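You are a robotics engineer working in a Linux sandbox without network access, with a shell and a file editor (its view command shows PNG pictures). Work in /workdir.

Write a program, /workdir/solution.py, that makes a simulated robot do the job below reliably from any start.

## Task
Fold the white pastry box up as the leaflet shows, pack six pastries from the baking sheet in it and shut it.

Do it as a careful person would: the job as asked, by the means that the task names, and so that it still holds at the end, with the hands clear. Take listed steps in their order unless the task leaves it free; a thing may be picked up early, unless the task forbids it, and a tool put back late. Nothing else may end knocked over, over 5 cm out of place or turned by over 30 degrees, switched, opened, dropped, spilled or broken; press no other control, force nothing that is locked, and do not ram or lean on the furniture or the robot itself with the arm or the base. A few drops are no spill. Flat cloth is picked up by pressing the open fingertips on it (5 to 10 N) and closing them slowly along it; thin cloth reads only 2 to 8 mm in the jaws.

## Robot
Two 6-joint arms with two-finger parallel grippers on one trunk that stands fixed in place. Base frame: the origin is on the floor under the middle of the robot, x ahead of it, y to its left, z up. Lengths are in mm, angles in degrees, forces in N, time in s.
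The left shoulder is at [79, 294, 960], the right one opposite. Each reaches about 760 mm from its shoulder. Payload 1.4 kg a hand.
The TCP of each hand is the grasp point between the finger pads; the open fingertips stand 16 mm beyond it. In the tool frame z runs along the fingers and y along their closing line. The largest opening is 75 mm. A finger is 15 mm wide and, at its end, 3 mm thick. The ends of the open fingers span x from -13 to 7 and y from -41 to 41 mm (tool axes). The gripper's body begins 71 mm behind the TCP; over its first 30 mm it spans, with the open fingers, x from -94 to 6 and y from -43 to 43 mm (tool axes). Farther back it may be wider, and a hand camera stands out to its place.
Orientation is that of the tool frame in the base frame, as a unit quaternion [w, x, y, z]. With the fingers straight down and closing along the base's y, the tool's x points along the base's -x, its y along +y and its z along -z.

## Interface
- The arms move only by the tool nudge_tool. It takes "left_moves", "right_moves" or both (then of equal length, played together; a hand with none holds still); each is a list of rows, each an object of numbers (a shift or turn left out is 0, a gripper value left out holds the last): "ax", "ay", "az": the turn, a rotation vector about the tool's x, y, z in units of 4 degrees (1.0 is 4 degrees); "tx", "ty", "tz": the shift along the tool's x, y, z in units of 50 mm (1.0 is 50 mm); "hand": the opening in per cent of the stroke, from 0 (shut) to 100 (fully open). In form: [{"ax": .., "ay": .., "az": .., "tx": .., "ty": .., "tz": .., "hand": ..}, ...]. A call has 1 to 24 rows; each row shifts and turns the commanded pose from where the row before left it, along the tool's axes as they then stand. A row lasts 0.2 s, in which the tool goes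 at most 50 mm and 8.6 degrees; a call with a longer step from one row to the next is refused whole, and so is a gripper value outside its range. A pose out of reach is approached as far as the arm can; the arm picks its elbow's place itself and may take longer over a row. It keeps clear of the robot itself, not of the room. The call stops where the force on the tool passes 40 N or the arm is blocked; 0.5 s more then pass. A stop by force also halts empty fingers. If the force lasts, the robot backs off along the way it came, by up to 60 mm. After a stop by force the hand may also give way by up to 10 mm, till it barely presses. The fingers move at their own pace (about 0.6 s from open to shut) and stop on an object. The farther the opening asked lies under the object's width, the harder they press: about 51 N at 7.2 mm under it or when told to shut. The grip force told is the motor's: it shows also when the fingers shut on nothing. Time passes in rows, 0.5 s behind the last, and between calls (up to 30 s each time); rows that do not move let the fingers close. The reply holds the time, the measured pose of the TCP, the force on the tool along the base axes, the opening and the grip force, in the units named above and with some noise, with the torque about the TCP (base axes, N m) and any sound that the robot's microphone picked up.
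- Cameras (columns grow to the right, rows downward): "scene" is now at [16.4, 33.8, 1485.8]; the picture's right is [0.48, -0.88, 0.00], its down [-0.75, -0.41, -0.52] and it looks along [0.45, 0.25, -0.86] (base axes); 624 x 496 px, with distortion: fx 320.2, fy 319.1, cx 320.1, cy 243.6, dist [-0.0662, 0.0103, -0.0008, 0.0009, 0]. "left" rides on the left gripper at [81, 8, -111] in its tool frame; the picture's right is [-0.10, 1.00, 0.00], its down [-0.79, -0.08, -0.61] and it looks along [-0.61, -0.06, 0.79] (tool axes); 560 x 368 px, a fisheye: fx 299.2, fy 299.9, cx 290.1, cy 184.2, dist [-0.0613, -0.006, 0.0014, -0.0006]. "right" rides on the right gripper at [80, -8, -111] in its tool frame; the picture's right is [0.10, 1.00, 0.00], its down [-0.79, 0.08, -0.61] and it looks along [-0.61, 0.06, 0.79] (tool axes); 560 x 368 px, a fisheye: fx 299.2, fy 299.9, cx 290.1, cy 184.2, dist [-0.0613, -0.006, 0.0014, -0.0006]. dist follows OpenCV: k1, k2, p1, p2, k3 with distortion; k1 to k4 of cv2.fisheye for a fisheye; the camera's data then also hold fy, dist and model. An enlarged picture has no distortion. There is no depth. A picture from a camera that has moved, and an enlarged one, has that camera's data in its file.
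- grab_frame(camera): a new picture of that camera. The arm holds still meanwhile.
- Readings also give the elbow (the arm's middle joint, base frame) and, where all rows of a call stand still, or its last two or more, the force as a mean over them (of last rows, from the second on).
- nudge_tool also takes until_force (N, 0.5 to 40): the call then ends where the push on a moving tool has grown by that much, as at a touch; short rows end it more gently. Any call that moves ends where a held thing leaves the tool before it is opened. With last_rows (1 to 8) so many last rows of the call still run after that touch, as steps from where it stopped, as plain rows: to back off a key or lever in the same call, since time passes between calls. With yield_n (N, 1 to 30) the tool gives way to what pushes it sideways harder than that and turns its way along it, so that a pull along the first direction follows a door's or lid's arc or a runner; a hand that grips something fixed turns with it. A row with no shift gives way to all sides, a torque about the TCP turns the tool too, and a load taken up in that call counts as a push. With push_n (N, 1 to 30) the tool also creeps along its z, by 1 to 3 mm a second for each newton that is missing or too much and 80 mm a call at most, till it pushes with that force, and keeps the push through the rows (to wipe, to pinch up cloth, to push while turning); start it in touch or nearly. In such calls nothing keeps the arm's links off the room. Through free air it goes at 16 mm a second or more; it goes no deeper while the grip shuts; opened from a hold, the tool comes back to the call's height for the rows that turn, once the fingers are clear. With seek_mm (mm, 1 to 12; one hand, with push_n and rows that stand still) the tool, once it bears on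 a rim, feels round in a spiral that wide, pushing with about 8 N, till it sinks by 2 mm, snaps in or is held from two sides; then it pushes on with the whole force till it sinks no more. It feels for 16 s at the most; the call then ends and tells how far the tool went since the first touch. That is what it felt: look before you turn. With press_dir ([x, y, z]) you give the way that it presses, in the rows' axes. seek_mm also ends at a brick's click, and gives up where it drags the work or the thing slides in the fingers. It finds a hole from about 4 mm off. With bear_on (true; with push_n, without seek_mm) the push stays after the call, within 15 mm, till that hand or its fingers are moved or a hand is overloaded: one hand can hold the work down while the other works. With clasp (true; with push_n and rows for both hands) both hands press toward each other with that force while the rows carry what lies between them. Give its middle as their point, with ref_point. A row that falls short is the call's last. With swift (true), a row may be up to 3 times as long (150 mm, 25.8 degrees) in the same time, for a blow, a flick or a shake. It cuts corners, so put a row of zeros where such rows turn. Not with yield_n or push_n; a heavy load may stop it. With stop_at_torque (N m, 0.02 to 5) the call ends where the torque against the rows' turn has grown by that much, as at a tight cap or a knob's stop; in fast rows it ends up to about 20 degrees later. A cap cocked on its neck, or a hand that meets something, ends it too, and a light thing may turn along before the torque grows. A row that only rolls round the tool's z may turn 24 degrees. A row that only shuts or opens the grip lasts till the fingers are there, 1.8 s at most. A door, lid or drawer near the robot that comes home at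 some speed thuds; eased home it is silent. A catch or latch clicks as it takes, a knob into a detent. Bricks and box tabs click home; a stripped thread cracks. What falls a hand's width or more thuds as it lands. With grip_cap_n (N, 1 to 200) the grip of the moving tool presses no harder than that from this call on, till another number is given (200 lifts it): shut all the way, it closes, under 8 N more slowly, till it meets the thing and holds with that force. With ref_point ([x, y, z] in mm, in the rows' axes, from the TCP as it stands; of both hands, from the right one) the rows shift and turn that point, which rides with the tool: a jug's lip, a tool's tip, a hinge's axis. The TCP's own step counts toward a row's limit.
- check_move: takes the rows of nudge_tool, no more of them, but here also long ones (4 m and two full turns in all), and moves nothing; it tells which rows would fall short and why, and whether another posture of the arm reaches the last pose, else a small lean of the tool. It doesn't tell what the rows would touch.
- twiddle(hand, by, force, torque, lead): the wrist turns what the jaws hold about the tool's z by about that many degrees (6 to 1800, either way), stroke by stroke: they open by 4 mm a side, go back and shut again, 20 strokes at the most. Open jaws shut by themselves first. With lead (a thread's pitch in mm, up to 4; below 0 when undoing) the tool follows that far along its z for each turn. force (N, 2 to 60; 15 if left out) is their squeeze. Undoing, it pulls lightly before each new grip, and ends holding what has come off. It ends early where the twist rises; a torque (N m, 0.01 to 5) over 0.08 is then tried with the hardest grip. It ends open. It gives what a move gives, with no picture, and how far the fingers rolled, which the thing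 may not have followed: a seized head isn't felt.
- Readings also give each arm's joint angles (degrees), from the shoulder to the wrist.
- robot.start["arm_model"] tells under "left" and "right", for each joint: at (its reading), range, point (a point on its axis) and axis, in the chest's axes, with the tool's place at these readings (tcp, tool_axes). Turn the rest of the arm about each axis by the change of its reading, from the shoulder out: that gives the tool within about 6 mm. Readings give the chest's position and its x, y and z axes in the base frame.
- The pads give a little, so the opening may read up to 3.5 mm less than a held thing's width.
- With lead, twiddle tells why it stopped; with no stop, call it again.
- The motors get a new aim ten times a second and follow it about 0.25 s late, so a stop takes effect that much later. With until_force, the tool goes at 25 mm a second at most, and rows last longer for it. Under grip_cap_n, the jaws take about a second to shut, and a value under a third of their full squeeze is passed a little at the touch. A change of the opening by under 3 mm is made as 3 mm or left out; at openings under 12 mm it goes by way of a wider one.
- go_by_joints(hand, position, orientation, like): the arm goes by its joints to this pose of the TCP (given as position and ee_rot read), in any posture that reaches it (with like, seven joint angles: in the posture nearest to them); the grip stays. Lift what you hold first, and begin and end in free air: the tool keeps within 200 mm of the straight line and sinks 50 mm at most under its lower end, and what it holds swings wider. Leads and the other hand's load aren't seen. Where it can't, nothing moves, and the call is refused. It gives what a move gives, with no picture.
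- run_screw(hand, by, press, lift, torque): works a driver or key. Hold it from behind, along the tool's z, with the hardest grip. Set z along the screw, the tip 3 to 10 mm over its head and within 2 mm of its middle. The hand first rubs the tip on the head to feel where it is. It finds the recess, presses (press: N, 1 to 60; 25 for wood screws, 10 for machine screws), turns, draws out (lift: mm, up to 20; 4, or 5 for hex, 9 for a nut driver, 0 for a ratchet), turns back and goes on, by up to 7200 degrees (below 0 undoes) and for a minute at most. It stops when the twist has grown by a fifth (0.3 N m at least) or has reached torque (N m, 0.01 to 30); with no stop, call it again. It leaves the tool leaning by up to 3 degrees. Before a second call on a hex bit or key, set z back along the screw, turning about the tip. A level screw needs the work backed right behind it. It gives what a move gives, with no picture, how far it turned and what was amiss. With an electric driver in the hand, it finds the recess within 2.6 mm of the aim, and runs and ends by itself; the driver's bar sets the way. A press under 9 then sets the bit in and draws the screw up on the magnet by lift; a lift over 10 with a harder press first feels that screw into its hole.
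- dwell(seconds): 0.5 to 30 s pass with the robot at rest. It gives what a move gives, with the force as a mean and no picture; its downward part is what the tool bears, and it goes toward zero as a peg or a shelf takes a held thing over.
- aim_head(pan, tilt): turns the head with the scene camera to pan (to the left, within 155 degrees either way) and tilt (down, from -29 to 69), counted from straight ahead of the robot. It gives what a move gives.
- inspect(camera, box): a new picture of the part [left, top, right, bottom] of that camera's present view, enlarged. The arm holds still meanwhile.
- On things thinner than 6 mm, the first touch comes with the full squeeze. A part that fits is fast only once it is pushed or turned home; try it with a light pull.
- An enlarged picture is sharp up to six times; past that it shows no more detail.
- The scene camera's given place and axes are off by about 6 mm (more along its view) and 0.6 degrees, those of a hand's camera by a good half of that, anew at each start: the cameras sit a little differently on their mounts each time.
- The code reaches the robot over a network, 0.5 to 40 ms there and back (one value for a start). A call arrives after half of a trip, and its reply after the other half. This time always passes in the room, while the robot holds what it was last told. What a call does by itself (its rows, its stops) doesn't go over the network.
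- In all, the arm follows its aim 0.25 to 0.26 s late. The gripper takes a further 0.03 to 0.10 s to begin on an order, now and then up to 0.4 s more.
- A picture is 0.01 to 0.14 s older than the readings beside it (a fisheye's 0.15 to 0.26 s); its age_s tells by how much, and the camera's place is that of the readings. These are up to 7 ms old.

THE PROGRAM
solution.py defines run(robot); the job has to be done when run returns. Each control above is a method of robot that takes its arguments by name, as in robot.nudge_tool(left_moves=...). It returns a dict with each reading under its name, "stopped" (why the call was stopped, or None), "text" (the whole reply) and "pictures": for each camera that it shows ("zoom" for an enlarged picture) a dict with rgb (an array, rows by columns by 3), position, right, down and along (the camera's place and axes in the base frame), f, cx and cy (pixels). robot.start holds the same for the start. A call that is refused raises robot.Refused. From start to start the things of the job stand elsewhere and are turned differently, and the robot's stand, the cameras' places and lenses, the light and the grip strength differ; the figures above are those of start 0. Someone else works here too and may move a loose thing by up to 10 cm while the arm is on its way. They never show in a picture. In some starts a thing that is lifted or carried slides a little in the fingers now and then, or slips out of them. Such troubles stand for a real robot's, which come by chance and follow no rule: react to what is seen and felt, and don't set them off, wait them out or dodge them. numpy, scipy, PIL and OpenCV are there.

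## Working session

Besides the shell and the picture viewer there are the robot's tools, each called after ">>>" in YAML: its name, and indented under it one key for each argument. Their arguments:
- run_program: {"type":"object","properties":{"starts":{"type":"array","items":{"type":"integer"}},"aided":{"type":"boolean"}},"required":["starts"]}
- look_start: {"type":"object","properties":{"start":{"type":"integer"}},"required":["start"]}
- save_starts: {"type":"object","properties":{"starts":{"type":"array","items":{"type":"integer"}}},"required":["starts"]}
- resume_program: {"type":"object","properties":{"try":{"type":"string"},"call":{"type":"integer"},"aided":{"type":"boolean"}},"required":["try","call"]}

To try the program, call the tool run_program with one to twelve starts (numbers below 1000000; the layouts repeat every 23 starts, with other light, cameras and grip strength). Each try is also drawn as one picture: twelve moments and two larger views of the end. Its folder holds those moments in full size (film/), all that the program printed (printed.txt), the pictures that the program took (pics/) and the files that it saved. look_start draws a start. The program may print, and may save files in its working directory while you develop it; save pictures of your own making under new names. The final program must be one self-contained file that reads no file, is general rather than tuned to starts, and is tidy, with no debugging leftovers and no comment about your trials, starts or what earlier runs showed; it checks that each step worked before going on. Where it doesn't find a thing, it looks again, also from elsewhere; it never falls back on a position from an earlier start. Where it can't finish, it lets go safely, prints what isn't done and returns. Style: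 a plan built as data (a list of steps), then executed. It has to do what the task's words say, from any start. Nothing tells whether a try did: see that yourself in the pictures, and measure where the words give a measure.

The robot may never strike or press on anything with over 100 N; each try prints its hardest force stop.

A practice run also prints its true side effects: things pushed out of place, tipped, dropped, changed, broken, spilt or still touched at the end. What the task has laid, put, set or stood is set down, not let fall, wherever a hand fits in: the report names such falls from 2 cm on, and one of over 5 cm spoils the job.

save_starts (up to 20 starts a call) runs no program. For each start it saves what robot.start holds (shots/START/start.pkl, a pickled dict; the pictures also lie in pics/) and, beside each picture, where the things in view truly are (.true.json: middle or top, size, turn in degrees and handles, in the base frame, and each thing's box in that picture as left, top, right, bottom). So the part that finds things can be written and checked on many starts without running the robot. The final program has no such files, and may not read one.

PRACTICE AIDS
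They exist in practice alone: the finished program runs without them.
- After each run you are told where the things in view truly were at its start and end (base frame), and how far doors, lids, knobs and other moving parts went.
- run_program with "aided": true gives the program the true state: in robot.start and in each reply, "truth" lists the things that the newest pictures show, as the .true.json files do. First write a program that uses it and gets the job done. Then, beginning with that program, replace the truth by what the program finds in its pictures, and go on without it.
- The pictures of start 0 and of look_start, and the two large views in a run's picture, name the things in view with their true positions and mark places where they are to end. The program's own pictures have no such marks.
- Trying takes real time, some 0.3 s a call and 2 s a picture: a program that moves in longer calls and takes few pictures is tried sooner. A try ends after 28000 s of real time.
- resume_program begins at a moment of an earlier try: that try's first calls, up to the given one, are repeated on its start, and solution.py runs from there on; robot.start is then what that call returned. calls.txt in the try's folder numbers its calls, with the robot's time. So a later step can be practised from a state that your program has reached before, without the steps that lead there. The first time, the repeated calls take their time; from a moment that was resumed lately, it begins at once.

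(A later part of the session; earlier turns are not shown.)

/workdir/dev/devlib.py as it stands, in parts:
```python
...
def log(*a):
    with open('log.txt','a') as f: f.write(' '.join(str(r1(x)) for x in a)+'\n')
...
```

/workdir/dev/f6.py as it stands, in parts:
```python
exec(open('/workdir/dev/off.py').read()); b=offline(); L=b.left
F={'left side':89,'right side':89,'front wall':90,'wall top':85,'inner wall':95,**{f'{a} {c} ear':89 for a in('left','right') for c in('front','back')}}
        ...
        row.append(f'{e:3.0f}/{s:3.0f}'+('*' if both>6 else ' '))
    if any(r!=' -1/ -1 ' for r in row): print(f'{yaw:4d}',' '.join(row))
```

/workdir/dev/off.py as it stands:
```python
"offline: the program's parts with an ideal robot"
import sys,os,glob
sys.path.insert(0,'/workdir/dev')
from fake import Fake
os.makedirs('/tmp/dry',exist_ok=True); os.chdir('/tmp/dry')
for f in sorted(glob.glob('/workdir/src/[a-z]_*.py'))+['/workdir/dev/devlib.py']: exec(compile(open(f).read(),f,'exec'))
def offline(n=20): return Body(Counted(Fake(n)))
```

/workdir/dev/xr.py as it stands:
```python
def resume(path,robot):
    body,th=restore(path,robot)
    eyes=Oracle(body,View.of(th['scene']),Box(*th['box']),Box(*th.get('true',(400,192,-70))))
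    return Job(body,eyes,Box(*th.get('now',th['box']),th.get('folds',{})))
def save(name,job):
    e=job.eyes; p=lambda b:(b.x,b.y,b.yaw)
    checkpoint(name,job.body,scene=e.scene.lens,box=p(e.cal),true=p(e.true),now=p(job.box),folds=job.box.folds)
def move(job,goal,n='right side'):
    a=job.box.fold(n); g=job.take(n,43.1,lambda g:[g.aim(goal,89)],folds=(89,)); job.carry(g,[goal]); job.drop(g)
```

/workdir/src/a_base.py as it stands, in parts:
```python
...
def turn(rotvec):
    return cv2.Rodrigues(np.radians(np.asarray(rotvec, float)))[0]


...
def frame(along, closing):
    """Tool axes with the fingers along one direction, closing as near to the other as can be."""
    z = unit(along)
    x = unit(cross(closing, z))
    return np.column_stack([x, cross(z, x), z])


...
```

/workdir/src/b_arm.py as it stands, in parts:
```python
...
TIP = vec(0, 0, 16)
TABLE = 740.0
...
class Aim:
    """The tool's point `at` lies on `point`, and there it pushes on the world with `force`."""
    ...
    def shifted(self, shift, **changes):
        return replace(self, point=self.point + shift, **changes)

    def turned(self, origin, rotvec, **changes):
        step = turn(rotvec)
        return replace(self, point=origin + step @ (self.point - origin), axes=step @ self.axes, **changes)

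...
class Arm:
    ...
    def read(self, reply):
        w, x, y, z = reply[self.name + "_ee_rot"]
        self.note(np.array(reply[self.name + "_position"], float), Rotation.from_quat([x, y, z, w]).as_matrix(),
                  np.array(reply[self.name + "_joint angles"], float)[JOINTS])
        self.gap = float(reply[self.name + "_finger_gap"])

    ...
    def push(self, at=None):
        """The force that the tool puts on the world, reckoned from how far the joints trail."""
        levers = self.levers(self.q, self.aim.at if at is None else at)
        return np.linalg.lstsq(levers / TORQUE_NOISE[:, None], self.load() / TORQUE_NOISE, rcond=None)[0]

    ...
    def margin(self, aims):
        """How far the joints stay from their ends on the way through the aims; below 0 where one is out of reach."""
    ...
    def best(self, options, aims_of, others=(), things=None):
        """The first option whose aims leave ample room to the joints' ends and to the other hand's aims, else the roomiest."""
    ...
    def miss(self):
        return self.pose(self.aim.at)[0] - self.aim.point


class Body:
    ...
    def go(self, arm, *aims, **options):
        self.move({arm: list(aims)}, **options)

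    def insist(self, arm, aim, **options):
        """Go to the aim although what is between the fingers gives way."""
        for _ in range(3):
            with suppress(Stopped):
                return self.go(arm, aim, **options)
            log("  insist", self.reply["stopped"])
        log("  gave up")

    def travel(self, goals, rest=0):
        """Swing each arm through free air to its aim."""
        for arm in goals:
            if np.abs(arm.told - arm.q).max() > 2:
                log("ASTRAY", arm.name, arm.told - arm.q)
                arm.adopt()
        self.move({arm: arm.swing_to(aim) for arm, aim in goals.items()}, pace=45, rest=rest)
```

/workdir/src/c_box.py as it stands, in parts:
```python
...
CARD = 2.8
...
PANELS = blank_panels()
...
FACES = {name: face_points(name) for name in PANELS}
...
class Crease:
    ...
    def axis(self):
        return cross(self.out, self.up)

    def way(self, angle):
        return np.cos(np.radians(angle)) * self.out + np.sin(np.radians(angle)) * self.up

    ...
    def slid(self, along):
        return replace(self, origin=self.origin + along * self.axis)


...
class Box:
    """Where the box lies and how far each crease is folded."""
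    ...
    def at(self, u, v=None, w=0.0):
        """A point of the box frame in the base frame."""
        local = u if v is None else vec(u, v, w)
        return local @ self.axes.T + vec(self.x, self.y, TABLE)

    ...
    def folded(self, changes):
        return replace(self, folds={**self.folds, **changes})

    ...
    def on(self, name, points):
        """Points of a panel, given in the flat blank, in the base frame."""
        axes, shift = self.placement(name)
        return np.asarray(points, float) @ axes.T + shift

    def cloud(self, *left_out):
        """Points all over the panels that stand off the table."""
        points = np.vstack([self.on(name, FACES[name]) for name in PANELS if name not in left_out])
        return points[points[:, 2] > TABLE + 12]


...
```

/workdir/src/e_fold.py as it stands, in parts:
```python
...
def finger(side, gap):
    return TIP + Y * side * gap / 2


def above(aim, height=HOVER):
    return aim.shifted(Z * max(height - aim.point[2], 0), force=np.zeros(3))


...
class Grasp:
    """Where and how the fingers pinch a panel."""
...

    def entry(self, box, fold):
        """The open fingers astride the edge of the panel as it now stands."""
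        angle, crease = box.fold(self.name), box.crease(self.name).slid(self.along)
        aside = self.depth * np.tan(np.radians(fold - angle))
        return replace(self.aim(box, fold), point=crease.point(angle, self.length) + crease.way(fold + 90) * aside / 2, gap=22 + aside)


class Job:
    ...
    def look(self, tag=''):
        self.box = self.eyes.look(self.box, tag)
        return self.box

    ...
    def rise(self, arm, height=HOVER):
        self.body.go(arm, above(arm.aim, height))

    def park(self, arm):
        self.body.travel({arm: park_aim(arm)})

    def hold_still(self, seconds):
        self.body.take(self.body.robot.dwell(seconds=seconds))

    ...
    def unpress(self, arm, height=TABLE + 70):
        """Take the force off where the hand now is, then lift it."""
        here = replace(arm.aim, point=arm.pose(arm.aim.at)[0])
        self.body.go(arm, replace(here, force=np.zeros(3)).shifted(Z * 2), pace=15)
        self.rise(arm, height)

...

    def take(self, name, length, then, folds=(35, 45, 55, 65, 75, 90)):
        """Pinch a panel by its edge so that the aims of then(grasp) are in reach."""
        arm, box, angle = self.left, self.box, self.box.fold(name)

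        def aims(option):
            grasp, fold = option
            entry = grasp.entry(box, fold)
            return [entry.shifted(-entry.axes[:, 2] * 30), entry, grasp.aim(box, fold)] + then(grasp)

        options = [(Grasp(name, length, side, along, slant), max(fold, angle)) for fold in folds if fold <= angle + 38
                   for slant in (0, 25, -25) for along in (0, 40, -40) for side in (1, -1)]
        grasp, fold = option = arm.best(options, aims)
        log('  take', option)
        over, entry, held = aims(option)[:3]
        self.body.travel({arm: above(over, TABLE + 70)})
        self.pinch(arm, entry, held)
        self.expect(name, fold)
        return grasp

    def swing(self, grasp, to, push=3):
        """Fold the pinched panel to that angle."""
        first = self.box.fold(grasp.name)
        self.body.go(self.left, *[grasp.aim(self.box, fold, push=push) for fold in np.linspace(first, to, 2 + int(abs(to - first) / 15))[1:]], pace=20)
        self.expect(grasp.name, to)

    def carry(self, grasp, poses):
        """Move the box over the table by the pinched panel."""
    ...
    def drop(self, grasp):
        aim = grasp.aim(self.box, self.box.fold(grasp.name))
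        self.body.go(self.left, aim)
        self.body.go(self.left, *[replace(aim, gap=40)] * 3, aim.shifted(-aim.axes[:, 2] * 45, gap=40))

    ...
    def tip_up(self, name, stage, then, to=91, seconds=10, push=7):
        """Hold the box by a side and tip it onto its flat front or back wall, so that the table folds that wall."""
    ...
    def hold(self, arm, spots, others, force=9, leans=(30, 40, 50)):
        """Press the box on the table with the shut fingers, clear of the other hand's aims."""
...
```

```bash
cd /workdir; python3 - <<'E'
p='src/e_fold.py'; s=open(p).read()
s=s.replace('''    def entry(self, box, fold):''','''    def pressing(self, box, fold, tilt, force):
        """The outer fingertip on the folded panel, with the hand turned back up to that tilt."""
        crease = box.crease(self.name).slid(self.along)
        gap = CARD + (self.depth + 4) * np.sin(np.radians(fold - 90 - tilt)) + (3 if fold - 90 > tilt else -CARD)
        point = crease.point(fold, self.length - self.depth) + crease.way(fold - 90) * CARD / 2
        return Aim(point, self.aim(box, 90 + tilt).axes, gap, finger(-self.side, gap), force * crease.way(180 + fold / 2))

    def entry(self, box, fold):''')
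s=s.replace('''    def take(self, name, length, then, folds=(35, 45, 55, 65, 75, 90)):''','''    def take(self, name, length, then, folds=(35, 45, 55, 65, 75, 90), depth=14.0):''')
s=s.replace("(Grasp(name, length, side, along, slant), max(fold, angle))","(Grasp(name, length, side, along, slant, depth), max(fold, angle))").replace("for slant in (0, 25, -25) for along in (0, 40, -40)","for slant in (0, 20, -20, 35, -35) for along in (0, 0.3 * width, -0.3 * width)")
s=s.replace('''        arm, box, angle = self.left, self.box, self.box.fold(name)

        def aims(option):
            grasp, fold = option''','''        arm, box, angle = self.left, self.box, self.box.fold(name)
        width = 80 if "wing" in name else 140

        def aims(option):
            grasp, fold = option''')
s+='''
    def crease_flap(self, name, force, seconds, held=False):
        """Pinch a flap of the raised lid, lay the lid on the table and press the flap flat on it."""
        arm, box = self.left, self.box
        flat = box.folded({"back wall": 0, "lid": 0})

        def pressing(grasp):
            return [grasp.pressing(flat, fold, tilt, share * force)
                    for fold, tilt, share in ((148, 58, 0.6), (152, 44, 0.9), (163, 28, 1), (174, 12, 1))]

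        def then(grasp):
            return [grasp.aim(flat, 60, 3), grasp.aim(flat, 105, 4)] + pressing(grasp)

        if held:
            self.hold(self.right, [(u, -35) for u in (0, -30, 30)], then(Grasp(name, 35.1, 1, depth=12)), 7)
        grasp = self.take(name, 35.1, then, (25, 36), 12)
        self.look(' taken')
        start = self.box.fold(name)
        self.body.go(arm, *[grasp.aim(box.folded({"back wall": box.fold("back wall") * (1 - share), "lid": 0}), start + (70 - start) * share, 4 * share)
                            for share in (0.33, 0.67, 1)], pace=20, grip_cap_n=200)
        self.box = flat.folded({name: 70})
        self.look(' laid')
        self.swing(grasp, 148, 5)
        self.look(' swung')
        for aim in pressing(grasp):
            self.body.insist(arm, aim, pace=14)
            log('   ', aim.gap, arm.gap, arm.miss() @ box.axes, arm.push() @ box.axes)
            self.look(' press')
        self.hold_still(seconds)
        self.look(' held')
        up = grasp.pressing(flat, 174, 12, 0)
        self.body.go(arm, up.shifted(Z * 3), up.shifted(Z * 20 + flat.crease(name).out * 15), up.shifted(Z * 50 + flat.crease(name).out * 30), pace=14)
        self.rise(arm, TABLE + 130)
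        self.box = box.folded({name: 98, "back wall": 22})

    def clamp(self, others, things):
        """Pinch the front wall with the right hand and press the box on the table."""
        arm, box = self.right, self.box

        def aims(option):
            u, side, lean = option
            axes = turn(box.axes[:, 1] * lean) @ frame(-Z, side * box.axes[:, 1])
            aim = Aim(box.at(u, -73.3, 28), axes, 32)
            return [aim.shifted(-axes[:, 2] * 45), aim]

        options = [(u, side, lean) for lean in (-25, -35, -45) for u in (-78, -60, -40) for side in (1, -1)]
        option = arm.best(options, aims, others, things)
        log('  clamp', option)
        over, aim = aims(option)
        self.body.travel({arm: above(over, TABLE + 100)})
        self.body.go(arm, over, aim, pace=20)
        self.body.go(arm, replace(aim, gap=0), rest=1, grip_cap_n=30)
        self.body.go(arm, replace(aim, gap=0, force=-5 * Z), pace=10)
        return over, aim

    def shut(self):
        arm, box = self.left, self.box
        crease, rest = box.crease("back wall"), box.fold("back wall")
        stages = [(rest, 0, 20, 0), (70, 6, 20, 1), (84, 12, 20, 1.6), (89, 28, 20, 2), (90, 43, 20, 2.2), (90, 56, 20, 2.3),
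                  (89, 66, 15, 2.4), (89, 75, 10, 2.5), (89, 83, 5, 3), (90, 90, 0, 12)]

        def aim(option, wall, lid, tilt, force):
            u, side, lean = option
            axes = turn(-crease.axis * tilt) @ turn(box.axes[:, 1] * lean) @ frame(-Z, side * crease.out)
            point = box.folded({"back wall": wall, "lid": lid}).on("lid", (u, 245, 0))
            return Aim(point, axes, 0, TIP - Y * side * 2.5, force * crease.way(wall + lid + (90 if lid < 50 else 105 if lid < 70 else 180 - lid)))

        def aims(option):
            path = [aim(option, *stage) for stage in stages]
            near = path[0].shifted(crease.out * 28)
            return [near.shifted(Z * 25), near] + path

        option = arm.best([(u, side, lean) for lean in (0, -15) for u in (0, 35) for side in (1, -1)], lambda option: aims(option)[::2])
        log('  shut', option)
        path = aims(option)
        over, held = self.clamp(path[:8], np.vstack([box.folded({"back wall": 90, "lid": 58}).cloud(*set(PANELS) - {"lid", "lid flap", "left lid wing", "right lid wing"}),
                                                     box.on("left side", FACES["left side"])]))
        self.body.travel({arm: above(path[0], TABLE + 190)})
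        self.body.go(arm, *path[:3], pace=20)
        for stage, aim in zip(stages[1:], path[3:]):
            self.body.insist(arm, aim, pace=12)
            log('  ', stage, 'miss', arm.miss() @ box.axes, 'F', arm.push() @ box.axes)
            self.look(' shut')
            if stage[1] == 56:
                self.body.go(self.right, *[held] * 3, held.shifted(-held.axes[:, 2] * 25 + Z * 10), over.shifted(-box.axes[:, 1] * 70 + Z * 10))
        self.hold_still(10)
        self.look(' pressed')
        self.unpress(arm, TABLE + 150)
'''
open(p,'w').write(s)
E
cat > dev/x4.py <<'E'
def carry_by(job,name,goal,via=()):
    g=job.take(name,43.1,lambda g:[g.aim(p,89) for p in (*via,goal)],folds=(89,)); job.carry(g,[*via,goal]); job.drop(g); job.rise(job.left)
def run(robot):
    job=resume('/workdir/runs/042_start20/ck_rolled.pkl',robot); L=job.left; R=job.right
    job.tip_up('back wall',Box(420,300,0),Box(420,250,5),seconds=1); job.rise(L); job.look('back'); save('back',job)
    job.crease_flap('lid flap',18,4,True); job.unpress(R); job.park(R); job.look('flap'); save('flap',job)
    carry_by(job,'right side',Box(380,350,-90),[Box(400,300,-45)]); job.look('moved')
    job.crease_flap('right lid wing',13,2); job.look('wing')
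    carry_by(job,'left side',Box(380,250,-90)); job.look('moved')
    job.crease_flap('left lid wing',13,2); job.look('wing'); save('wings',job)
    carry_by(job,'left side',Box(420,290,-5),[Box(400,280,-45)]); job.look('moved')
    job.tip_up('back wall',Box(420,300,0),Box(420,250,15)); job.rise(L); job.look('back'); save('open',job)
    job.shut(); job.look('shut'); job.hold_still(10); job.look('shut')
E
dev/mk xr.py x4.py && python3 dev/fake.py 20; grep -v '^look\|miss\|^    ' /tmp/dry/log.txt | cut -c1-150
```

```text
builtTraceback (most recent call last):
  File "/workdir/dev/fake.py", line 70, in <module>
    t=time.time(); run(f); print('dry ok',f.calls,'calls',f.rows,'rows',round(f.r['time_s']),'s; cpu',round(time.time()-t,1))
                   ~~~^^^
  File "<string>", line 1229, in run
  File "<string>", line 950, in tip_up
  File "<string>", line 334, in best
Failed: the left hand cannot reach [321. 220. 816.]
```

```bash
cd /workdir; cat > dev/f7.py <<'E'
exec(open('/workdir/dev/off.py').read()); b=offline(); L=b.left
for name in('front wall','back wall'):
  print(name,'margin of entry / of tip path, by best (wall,slant)')
  for yaw in(-30,-20,-10,0,10,20,30):
    row=[]
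    for x,y in((380,250),(420,250),(460,250),(380,300),(420,300),(460,300),(420,350)):
        st=Box(x,y,yaw); cr=st.crease(name); cell=''
        for wall in('left side','right side'):
            e=t=-1
            for slant in(34,42):
                way=np.sign(st.crease(wall).axis@cr.out); side=1 if Grasp(wall,43.1,1).aim(st,89).axes[:,0]@cr.out<0 else -1
                g=Grasp(wall,43.1,side,way*20.7,way*slant,25); en=replace(g.entry(st.folded({wall:89}),89),gap=26)
                e=max(e,L.margin([en.shifted(-en.axes[:,2]*40),en])); t=max(t,L.margin([g.aim(st,89).turned(cr.origin,-cr.axis*a,force=-7*Z) for a in(0,30,60,91)]))
            cell+=f'{e:3.0f}/{t:3.0f}'
        row.append(cell)
    print(f'{yaw:4d}',' | '.join(row))
E
python3 dev/f7.py
```

```text
front wall margin of entry / of tip path, by best (wall,slant)
 -30  -1/ -1  1/  4 |  -1/ -1  1/  3 |  -1/ -1 -1/ -1 |  -1/ -1 -1/ -1 |  -1/ -1 -1/ -1 |  -1/ -1 -1/ -1 |  -1/ -1 -1/ -1
 -20  -1/ -1 10/  8 |  -1/ -1  9/ -1 |  -1/  1 -1/ -1 |  -1/ -1  2/  5 |  -1/ -1  3/  5 |  -1/ -1 -1/ -1 |  -1/ -1 -1/ -1
 -10  10/ 14 19/ -1 |  11/ 12 18/ -1 |  11/ 10  5/ -1 |  -1/  2 11/  7 |  -1/  4 11/ -1 |   1/  5 -1/ -1 |  -1/ -1  4/  4
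   0  26/ 11 27/ -1 |  27/  8 28/ -1 |  27/  4 18/ -1 |  11/ 13 19/ -1 |  14/ 13 20/ -1 |  16/ 15 11/ -1 |   2/  7 13/ -1
  10  23/ -1 37/ -1 |  33/ -1 37/ -1 |  43/ -1 30/ -1 |  25/ 10 28/ -1 |  31/  6 29/ -1 |  32/ -1 22/ -1 |  17/ 15 22/ -1
  20  22/ -1 46/ -1 |  31/ -1 46/ -1 |  41/ -1 43/ -1 |  22/ -1 38/ -1 |  31/ -1 39/ -1 |  41/ -1 35/ -1 |  34/  2 31/ -1
  30  21/ -1 55/ -1 |  30/ -1 55/ -1 |  39/ -1 49/ -1 |  21/ -1 47/ -1 |  30/ -1 48/ -1 |  39/ -1 47/ -1 |  32/ -1 41/ -1
back wall margin of entry / of tip path, by best (wall,slant)
 -30  23/ -1 39/ -1 |  32/ -1 41/ -1 |  41/ -1 38/ -1 |  21/ -1 47/ -1 |  30/ -1 48/ -1 |  39/ -1 47/ -1 |  30/ -1 55/ -1
 -20  25/  9 30/ -1 |  34/  2 31/ -1 |  37/ -1 24/ -1 |  22/ -1 38/ -1 |  31/ -1 39/ -1 |  41/ -1 35/ -1 |  31/ -1 46/ -1
 -10  13/ 12 21/ -1 |  17/ 15 22/ -1 |  20/ 10 13/ -1 |  25/ 10 28/ -1 |  31/  6 29/ -1 |  32/ -1 22/ -1 |  33/ -1 37/ -1
   0  -1/  4 12/  4 |   2/  7 13/ -1 |   5/ 10 -1/ -1 |  11/ 13 19/ -1 |  14/ 13 20/ -1 |  16/ 15 11/ -1 |  27/  8 28/ -1
  10  -1/ -1  3/  6 |  -1/ -1  4/  4 |  -1/ -1 -1/ -1 |  -1/  2 11/  7 |  -1/  4 11/ -1 |   1/  5 -1/ -1 |  11/ 12 18/ -1
  20  -1/ -1 -1/ -1 |  -1/ -1 -1/ -1 |  -1/ -1 -1/ -1 |  -1/ -1  2/  5 |  -1/ -1  3/  5 |  -1/ -1 -1/ -1 |  -1/ -1  9/ -1
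  30  -1/ -1 -1/ -1 |  -1/ -1 -1/ -1 |  -1/ -1 -1/ -1 |  -1/ -1 -1/ -1 |  -1/ -1 -1/ -1 |  -1/ -1 -1/ -1 |  -1/ -1  1/  3
```

```bash
cd /workdir; sed -i "s/    job.tip_up('back wall',Box(420,300,0),Box(420,250,5),seconds=1)/    carry_by(job,'left side',Box(420,270,-7)); job.look(' moved')\n    job.tip_up('back wall',Box(420,270,-7),Box(420,260,-3),seconds=1)/; s/Box(420,290,-5),\[Box(400,280,-45)\]/Box(420,270,-7),[Box(400,280,-45)]/; s/job.tip_up('back wall',Box(420,300,0),Box(420,250,15))/job.tip_up('back wall',Box(420,270,-7),Box(420,265,0))/" dev/x4.py; dev/mk xr.py x4.py && python3 dev/fake.py 20; grep -v '^look\|miss\|^    ' /tmp/dry/log.txt | cut -c1-150
```

```text
built
  take (Grasp(name='left side', length=43.1, side=1, along=0, slant=0, depth=14.0), 89.9)
  pinch 2.5 [-2.7  1.4 -3.4] [-0.3 -0.8  2.5]
  tip ('left side', 38, 56)
  !! call 10: hands 553 table 104 plate 14
  pinch 2.5 [-2.5  2.1 -1.7] [-0.4 -1.2  2. ]
CHECKPOINT back call 281Traceback (most recent call last):
  File "/workdir/dev/fake.py", line 70, in <module>
    t=time.time(); run(f); print('dry ok',f.calls,'calls',f.rows,'rows',round(f.r['time_s']),'s; cpu',round(time.time()-t,1))
                   ~~~^^^
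  File "<string>", line 1231, in run
  File "<string>", line 1073, in crease_flap
  File "<string>", line 981, in hold
  File "<string>", line 334, in best
Failed: the right hand cannot reach [418. 225. 810.]
```

```bash
cd /workdir; python3 - <<'E'
p='src/e_fold.py'; s=open(p).read()
s=s.replace('''self.hold(self.right, [(u, -35) for u in (0, -30, 30)], then(Grasp(name, 35.1, 1, depth=12)), 7)''','''self.clamp([aim for side in (1, -1) for aim in then(Grasp(name, 35.1, side, depth=12))], box.on("left side", FACES["left side"]))''')
s=s.replace('''        return over, aim

    def shut''','''
    def unclamp(self):
        free = replace(self.right.aim, gap=32, force=np.zeros(3))
        back = free.shifted(Z * 10 - free.axes[:, 2] * 25)
        self.body.go(self.right, free, free, free, back, back.shifted(Z * 20 - self.box.axes[:, 1] * 70))

    def shut''')
s=s.replace("over, held = self.clamp(","self.clamp(").replace('''self.body.go(self.right, *[held] * 3, held.shifted(-held.axes[:, 2] * 25 + Z * 10), over.shifted(-box.axes[:, 1] * 70 + Z * 10))''','self.unclamp()')
open(p,'w').write(s)
E
sed -i 's/job.unpress(R)/job.unclamp()/' dev/x4.py;  dev/mk xr.py x4.py && python3 dev/fake.py 20; grep -v '^look\|miss\|^    ' /tmp/dry/log.txt | cut -c1-150
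```

```text
built
  take (Grasp(name='left side', length=43.1, side=1, along=0, slant=0, depth=14.0), 89.9)
  pinch 2.5 [-2.7  1.4 -3.4] [-0.3 -0.8  2.5]
  tip ('left side', 38, 56)
  !! call 10: hands 553 table 104 plate 14
  pinch 2.5 [-2.5  2.1 -1.7] [-0.4 -1.2  2. ]
CHECKPOINT back call 281Traceback (most recent call last):
  File "/workdir/dev/fake.py", line 70, in <module>
    t=time.time(); run(f); print('dry ok',f.calls,'calls',f.rows,'rows',round(f.r['time_s']),'s; cpu',round(time.time()-t,1))
                   ~~~^^^
  File "<string>", line 1235, in run
  File "<string>", line 1073, in crease_flap
  File "<string>", line 1105, in clamp
  File "<string>", line 334, in best
Failed: the right hand cannot reach [319. 192. 809.]
```

```bash
cd /workdir; wc -l src/*.py dev/*.py; cat src/a_base.py src/b_arm.py
```

```text
    61 src/a_base.py
   345 src/b_arm.py
   176 src/c_box.py
   169 src/d_see.py
   399 src/e_fold.py
    69 dev/devlib.py
    17 dev/e1.py
    35 dev/e2.py
    28 dev/e3.py
    31 dev/f1.py
     9 dev/f2.py
    20 dev/f3.py
    21 dev/f4.py
    22 dev/f5.py
    15 dev/f6.py
    16 dev/f7.py
    70 dev/fake.py
    91 dev/lib0.py
    16 dev/mont.py
     7 dev/off.py
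    17 dev/v1.py
    14 dev/v2.py
    14 dev/v3.py
    16 dev/v4.py
    34 dev/v5.py
    21 dev/v6.py
    21 dev/v7.py
    21 dev/v8.py
    21 dev/v9.py
    83 dev/vis0.py
    48 dev/x1.py
     2 dev/x2.py
    14 dev/x3.py
    14 dev/x4.py
    36 dev/xc.py
     9 dev/xr.py
  2002 total
"""Fold the white pastry box up, pack six pastries in it and shut it.

Lengths are in mm, angles in degrees, forces in N. The box frame has u toward the box's right side,
v toward its lid and w up from the table, with the origin under the middle of its base.
"""
from contextlib import suppress
from dataclasses import dataclass, field, replace

import cv2
import numpy as np
from scipy.optimize import least_squares
from scipy.spatial import cKDTree
from scipy.spatial.transform import Rotation

X, Y, Z = np.eye(3)


class Failed(Exception):
    """A step cannot be done or did not work."""


class Stopped(Failed):
    """The robot ended a move early."""


def vec(*values):
    return np.array(values, float)


def unit(a):
    return a / np.linalg.norm(a, axis=-1, keepdims=True)


def turn(rotvec):
    return cv2.Rodrigues(np.radians(np.asarray(rotvec, float)))[0]


def turn_of(matrix):
    return np.degrees(Rotation.from_matrix(matrix).as_rotvec())


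def wrap(angle):
    return (angle + 180) % 360 - 180


def cross(a, b):
    a, b = np.asarray(a), np.asarray(b)
    return a[..., [1, 2, 0]] * b[..., [2, 0, 1]] - a[..., [2, 0, 1]] * b[..., [1, 2, 0]]


def frame(along, closing):
    """Tool axes with the fingers along one direction, closing as near to the other as can be."""
    z = unit(along)
    x = unit(cross(closing, z))
    return np.column_stack([x, cross(z, x), z])


def downward(heading=0.0, pitch=0.0, lean=0.0):
    """Tool axes: fingers down, closing across the heading, pointing ahead by pitch and to the left by lean."""
    return turn(Z * heading) @ turn(X * lean) @ turn(-Y * pitch) @ np.diag([-1.0, 1.0, -1.0])


# ---------------------------------------------------------------- arms

JOINTS = [0, 1, 3, 4, 5, 6]
STIFFNESS = np.radians([80, 80, 80, 10, 10, 10])     # N m per degree
DEAD_BAND = vec(0.2, 0.45, 0.5, 0.42, 0.3, 0.32)     # what friction keeps a joint short of its aim
FLEX = 0.08 / STIFFNESS                              # give that the motors' readings do not show
TORQUE_NOISE = vec(0.7, 1, 1, 0.1, 0.1, 0.1)
AMPLE = 12.0                                         # a margin to the joints' ends past which more is no better
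STROKE = 75.0
TIP = vec(0, 0, 16)
TABLE = 740.0
MOUNT_FRONT, MOUNT_TOP = 150.0, 895.0                # the plate that carries the arms
FINGER = np.array([(x, y, z) for z, wide, thick in ((16, 5, 2.5), (2, 16, 4), (-12, 28, 6), (-35, 56, 16), (-58, 85, 25))
                   for x in np.linspace(-wide, 6, 2 + wide // 30) for y in (0, thick)], float)
BULK = np.array([(x, y, z) for x in (-94, -60, -27, 6) for y in (-45, -15, 15, 45) for z in (-68, -100, -135)]
                + [(x, y, z) for x in (70, 106) for y in (-25, 0, 25) for z in (-102, -138)] + [(20, 0, -150), (45, 0, -140)]
                + [(-44 + 45 * np.cos(a), 45 * np.sin(a), z) for a in np.arange(8) * np.pi / 4 for z in range(-165, -290, -30)])


@dataclass
class Aim:
    """The tool's point `at` lies on `point`, and there it pushes on the world with `force`."""
    point: np.ndarray
    axes: np.ndarray
    gap: float = None
    at: np.ndarray = field(default_factory=TIP.copy)
    force: np.ndarray = field(default_factory=lambda: np.zeros(3))

    def about(self, at):
        """The same pose, told by another point of the tool."""
        return replace(self, point=self.point + self.axes @ (at - self.at), at=at)

    def shifted(self, shift, **changes):
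        return replace(self, point=self.point + shift, **changes)

    def turned(self, origin, rotvec, **changes):
        step = turn(rotvec)
        return replace(self, point=origin + step @ (self.point - origin), axes=step @ self.axes, **changes)

    def tcp(self):
        return self.point - self.axes @ self.at

    def hull(self):
        """Points on the outside of the gripper, its camera and its wrist."""
        finger = FINGER + Y * (self.gap or 0) / 2
        return np.vstack([finger, finger * vec(1, -1, 1), BULK]) @ self.axes.T + self.tcp()

    def room(self):
        """How far the gripper, but for its fingers' ends, stays from the table and from the robot's plate."""
        points = self.hull()
        points = points[(points - self.tcp()) @ self.axes[:, 2] < -30]
        return min(points[:, 2].min() - TABLE, np.maximum(points[:, 0] - MOUNT_FRONT, points[:, 2] - MOUNT_TOP).min() - 8)

    def clearance(self, points, spare=0.0):
        """About how far the points are from the hand; the last `spare` mm of the fingers do not count."""
        x, y, z = ((points - self.tcp()) @ self.axes).T
        y, half = np.abs(y), (self.gap or 0) / 2
        wide, thick = np.interp(-z, [-16, 12, 58], [5, 28, 88]), np.interp(-z, [-16, 12, 55], [2.5, 6, 25])
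        parts = [(x - 6, (-wide - x) * 0.7, half - y, y - half - thick, z - 16 + spare, -71 - z),
                 (x - 8, -94 - x, y - 45, z + 66, -140 - z),
                 (x - 106, 70 - x, y - 25, z + 102, -140 - z),
                 (x - 70, -x, y - 12, z + 130, -160 - z),
                 (np.hypot(x + 44, y) - 45, z + 135, -290 - z)]
        return min(np.max(part, axis=0).min() for part in parts)

    def toward(self, other, share):
        def mix(a, b):
            return a + (b - a) * share
        axes = turn(turn_of(other.axes @ self.axes.T) * share) @ self.axes
        return Aim(mix(self.point, other.point), axes, mix(self.gap, other.gap), mix(self.at, other.at),
                   mix(self.force, other.force))


class Arm:
    """Kinematics of one arm, its measured errors, and what it was last told."""

    def __init__(self, start, name):
        model = start["arm_model"][name]
        chest, origin = np.array(start["chest axes"]).T, np.array(start["chest position"])
        self.name = name
        self.side = 1 if name == "left" else -1
        self.home = np.array(model["at"], float)[JOINTS]
        self.range = np.array(model["range"], float)[JOINTS]
        self.points = np.array(model["point"])[JOINTS] @ chest.T + origin
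        self.spins = unit(np.array(model["axis"])[JOINTS] @ chest.T)
        self.home_tcp = chest @ np.array(model["tcp"]) + origin
        self.home_axes = Rotation.from_matrix(chest @ np.array(model["tool_axes"]).T).as_matrix()
        self.offset = np.zeros(6)
        self.mount = np.zeros(6)
        self.read(start)
        self.adopt()
        camera, (tcp, axes) = start["pictures"][name], self.chain(self.q)[:2]
        frame = Rotation.from_matrix(np.column_stack([camera["right"], camera["down"], camera["along"]])).as_matrix()
        self.camera = axes.T @ (camera["position"] - tcp), axes.T @ frame

    def chain(self, q):
        """TCP, tool axes, and each joint's place and axis."""
        axes, shift, points, spins = np.eye(3), np.zeros(3), [], []
        for point, spin, angle in zip(self.points, self.spins, q - self.home):
            points.append(axes @ point + shift)
            spins.append(axes @ spin)
            step = turn(spin * angle)
            shift = shift + axes @ (point - step @ point)
            axes = axes @ step
        return axes @ self.home_tcp + shift, axes @ self.home_axes, np.array(points), np.array(spins)

    def solve(self, tcp, axes, q, margin=0.0):
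        """Joint angles near q that give the pose with that margin to the joints' ends, or None."""
        low, high = self.range[:, 0] + margin, self.range[:, 1] - margin
        for _ in range(40):
            place, frame, points, spins = self.chain(q)
            error = np.r_[tcp - place, 200 * np.radians(turn_of(axes @ frame.T))]
            if np.linalg.norm(error) < 0.03:
                return q
            jacobian = np.vstack([cross(spins, place - points).T, 200 * spins.T])
            step = np.degrees(np.linalg.solve(jacobian.T @ jacobian + 30 * np.eye(6), jacobian.T @ error))
            after = np.clip(q + step * min(1.0, 20 / np.abs(step).max()), low, high)
            if np.abs(after - q).max() < 1e-4:
                break
            q = after
        return None

    def levers(self, q, at):
        """Joint torques (N m) for each newton at the tool's point `at`."""
        tcp, axes, points, spins = self.chain(q)
        return cross(spins, tcp + axes @ at - points) / 1000

    def sag(self, q):
        tcp, axes, points, spins = self.chain(q)
        masses = [(1, 1.47, (points[1] + points[2]) / 2), (2, 0.98, (points[2] + points[3]) / 2),
                  (3, 0.47, points[4]), (4, 0.4, points[5]), (5, 0.7, tcp + axes @ vec(-26, 0, -93))]
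        torque = np.zeros(6)
        for last, mass, centre in masses:
            torque[:last + 1] -= 9.81e-3 * mass * cross(spins, centre - points)[:last + 1, 2]
        return FLEX * torque

    def note(self, tcp, axes, near):
        exact = self.solve(tcp, axes, near, -5)
        self.q = near if exact is None else exact

    def read(self, reply):
        w, x, y, z = reply[self.name + "_ee_rot"]
        self.note(np.array(reply[self.name + "_position"], float), Rotation.from_quat([x, y, z, w]).as_matrix(),
                  np.array(reply[self.name + "_joint angles"], float)[JOINTS])
        self.gap = float(reply[self.name + "_finger_gap"])

    def adopt(self):
        """Take the pose as read for the commanded one."""
        self.told = self.due = self.wanted = self.q.copy()
        self.slack = np.zeros(6)
        self.aim = Aim(*self.pose(), self.gap)

    def load(self):
        """Joint torques with which the arm presses on something."""
        return STIFFNESS * (self.told - self.slack - self.q)

    def true_angles(self):
        return self.q + self.offset + self.sag(self.q) - FLEX * self.load()

    def pose(self, at=TIP):
        """Where the tool's point `at` truly is, and the tool's axes."""
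        tcp, axes = self.chain(self.true_angles())[:2]
        return tcp + axes @ at, axes

    def push(self, at=None):
        """The force that the tool puts on the world, reckoned from how far the joints trail."""
        levers = self.levers(self.q, self.aim.at if at is None else at)
        return np.linalg.lstsq(levers / TORQUE_NOISE[:, None], self.load() / TORQUE_NOISE, rcond=None)[0]

    def middle(self, point):
        """A posture in the middle of the joints' ranges that faces the point."""
        def bearing(place):
            return np.degrees(np.arctan2(*(place - self.points[0])[1::-1]))
        wrist = self.chain(np.r_[self.home[:4], 90, 0])[0]
        return vec(self.home[0] + self.spins[0, 2] * wrap(bearing(point) - bearing(wrist)), 35, 95, 40, 90, 0)

    def angles_for(self, aim, near=None, margin=4.0):
        """The readings at which the tool is truly at the aim, and the torques for its force; None out of reach."""
        q = self.solve(aim.tcp(), aim.axes, self.middle(aim.point) if near is None else near + self.offset, -4)
        if q is None:
            return None
        torque = self.levers(q, aim.at) @ aim.force
        q = q - self.offset - self.sag(q) + FLEX * torque
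        for angles in (q, q + torque / STIFFNESS):
            if np.any(angles < self.range[:, 0] + margin) or np.any(angles > self.range[:, 1] - margin):
                return None
        return q, torque

    def row(self, gap):
        """The next row toward the joint angles that are due."""
        tcp, axes = self.chain(self.told)[:2]
        for share in 0.8 ** np.arange(20):
            told = self.due if share == 1 else self.told + share * (self.due - self.told)
            new_tcp, new_axes = self.chain(told)[:2]
            shift, angle = axes.T @ (new_tcp - tcp), turn_of(axes.T @ new_axes)
            if np.linalg.norm(shift) < 49 and np.linalg.norm(angle) < 8.4:
                break
        self.told = told
        row = dict(zip(("tx", "ty", "tz", "ax", "ay", "az"), map(float, np.r_[shift / 50, angle / 4])))
        row["hand"] = float(np.clip(100 * gap / STROKE, 0, 100))
        return row

    def steps_to(self, aim, pace):
        """Number of rows from the last aim to this one."""
        shift = np.linalg.norm(aim.tcp() - self.aim.tcp()) + 2.5 * np.linalg.norm(aim.force - self.aim.force)
        angle = np.linalg.norm(turn_of(aim.axes @ self.aim.axes.T)) + 0.9 * np.linalg.norm(aim.force - self.aim.force)
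        return int(np.ceil(max(shift / pace, angle / min(7.0, 0.5 * pace), 1)))

    def rows_to(self, aim, count):
        """Rows to the aim, with what friction and the wanted force take added to the command."""
        start = self.aim
        if abs(start.at[1] - aim.at[1]) > abs(start.gap - aim.gap) / 2 + 1 or np.any(start.at[::2] != aim.at[::2]):
            start = start.about(aim.at)
        rows = []
        for share in np.arange(1, count + 1) / count:
            between = start.toward(aim, share)
            found = self.angles_for(between, self.wanted, 0.8)
            if found is None:
                raise Failed(f"the {self.name} hand cannot reach {between.point.round()}")
            rows.append(self.row_for(*found, between.gap))
        self.aim = aim
        return rows

    def row_for(self, q, torque, gap):
        self.slack = np.clip(self.slack + 4 * (q - self.wanted), -DEAD_BAND, DEAD_BAND)
        self.wanted = q
        self.due = q + torque / STIFFNESS + self.slack
        return self.row(gap)

    def swing_to(self, aim):
        """Aims on the way that the joints take to this one, kept as high as the lower end."""
        found = self.angles_for(aim)
        if found is None:
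            raise Failed(f"the {self.name} hand cannot reach {aim.point.round()}")
        start, end = self.wanted + self.offset + self.sag(self.wanted), found[0] + self.offset + self.sag(found[0])
        count = int(np.ceil(np.abs(end - start).max() / 12))
        aims = []
        for share in np.arange(1, count) / max(count, 1):
            tcp, axes = self.chain(start + (end - start) * share)[:2]
            between = Aim(tcp + axes @ TIP, axes)
            low = min(self.aim.about(TIP).point[2], aim.about(TIP).point[2]) - between.point[2]
            aims.append(between.shifted(Z * low) if low > 0 and self.angles_for(between.shifted(Z * low)) else between)
        return [replace(between, gap=aim.gap) for between in aims] + [aim]

    def margin(self, aims):
        """How far the joints stay from their ends on the way through the aims; below 0 where one is out of reach."""
        least, near = 90.0, None
        for aim in aims:
            found = self.angles_for(aim, near, 0.0) if aim.room() > 7 else None
            if found is None:
                return -1.0
            near = found[0]
            told = near + found[1] / STIFFNESS
            least = min(least, *(np.minimum(near, told) - self.range[:, 0]), *(self.range[:, 1] - np.maximum(near, told)))
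        return least

    def best(self, options, aims_of, others=(), things=None):
        """The first option whose aims leave ample room to the joints' ends and to the other hand's aims, else the roomiest."""
        tree = cKDTree(np.vstack([aim.hull() for aim in others])) if others else None
        chosen, most = None, 2.0
        for option in options:
            aims = aims_of(option)
            score = min(AMPLE, (min(tree.query(aim.hull())[0].min() for aim in aims) - 22) / 2) if others else AMPLE
            if things is not None and score > most:
                score = min(score, 1.5 * min(aim.clearance(things) for aim in aims))
            score = min(score, self.margin(aims)) if score > most else score
            if score > most:
                chosen, most = option, score
            if most >= AMPLE:
                break
        if chosen is None:
            raise Failed(f"the {self.name} hand cannot reach {aims_of(options[0])[0].point.round()}")
        return chosen

    def miss(self):
        return self.pose(self.aim.at)[0] - self.aim.point


class Body:
    """Both arms and the cameras."""

    def __init__(self, robot):
        self.robot = robot
        self.left, self.right = Arm(robot.start, "left"), Arm(robot.start, "right")
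        self.arms = (self.left, self.right)
        self.reply = robot.start

    def other(self, arm):
        return self.right if arm is self.left else self.left

    def take(self, reply):
        self.reply = reply
        for arm in self.arms:
            arm.read(reply)

    def play(self, rows, **options):
        for first in range(0, max(map(len, rows.values())), 24):
            moves = {arm.name + "_moves": part[first:first + 24] for arm, part in rows.items()}
            self.take(self.robot.nudge_tool(**moves, **options))
            if "ound" in self.reply["text"] or "heard" in self.reply["text"]: log("SOUND", [l for l in self.reply["text"].split("\n") if "ound" in l or "heard" in l])
            if "short by" in self.reply["text"]: log("SHORT", [l for l in self.reply["text"].split("\n") if "short by" in l])
            if self.reply["stopped"]:
                for arm in rows:
                    arm.adopt()
                raise Stopped(f"a move was {self.reply['stopped']}")

    def move(self, paths, pace=35.0, rest=0, **options):
        """Lead each arm through its list of aims; the lists' items are reached together."""
        saved = {arm: dict(vars(arm)) for arm in paths}
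        rows = {arm: [] for arm in paths}
        try:
            for index in range(max(map(len, paths.values()))):
                aims = {arm: path[min(index, len(path) - 1)] for arm, path in paths.items()}
                aims = {arm: aim if aim.gap is not None else replace(aim, gap=arm.aim.gap) for arm, aim in aims.items()}
                count = max(arm.steps_to(aim, pace) for arm, aim in aims.items())
                for arm, aim in aims.items():
                    rows[arm] += arm.rows_to(aim, count)
        except Failed:
            for arm, state in saved.items():
                vars(arm).update(state)
            raise
        while any(arm.told is not arm.due for arm in paths):
            for arm in paths:
                rows[arm].append(arm.row(arm.aim.gap))
        self.play({arm: part + [{"hand": part[-1]["hand"]}] * rest for arm, part in rows.items()}, **options)

    def go(self, arm, *aims, **options):
        self.move({arm: list(aims)}, **options)

    def insist(self, arm, aim, **options):
        """Go to the aim although what is between the fingers gives way."""
        for _ in range(3):
            with suppress(Stopped):
                return self.go(arm, aim, **options)
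            log("  insist", self.reply["stopped"])
        log("  gave up")

    def travel(self, goals, rest=0):
        """Swing each arm through free air to its aim."""
        for arm in goals:
            if np.abs(arm.told - arm.q).max() > 2:
                log("ASTRAY", arm.name, arm.told - arm.q)
                arm.adopt()
        self.move({arm: arm.swing_to(aim) for arm, aim in goals.items()}, pace=45, rest=rest)
```

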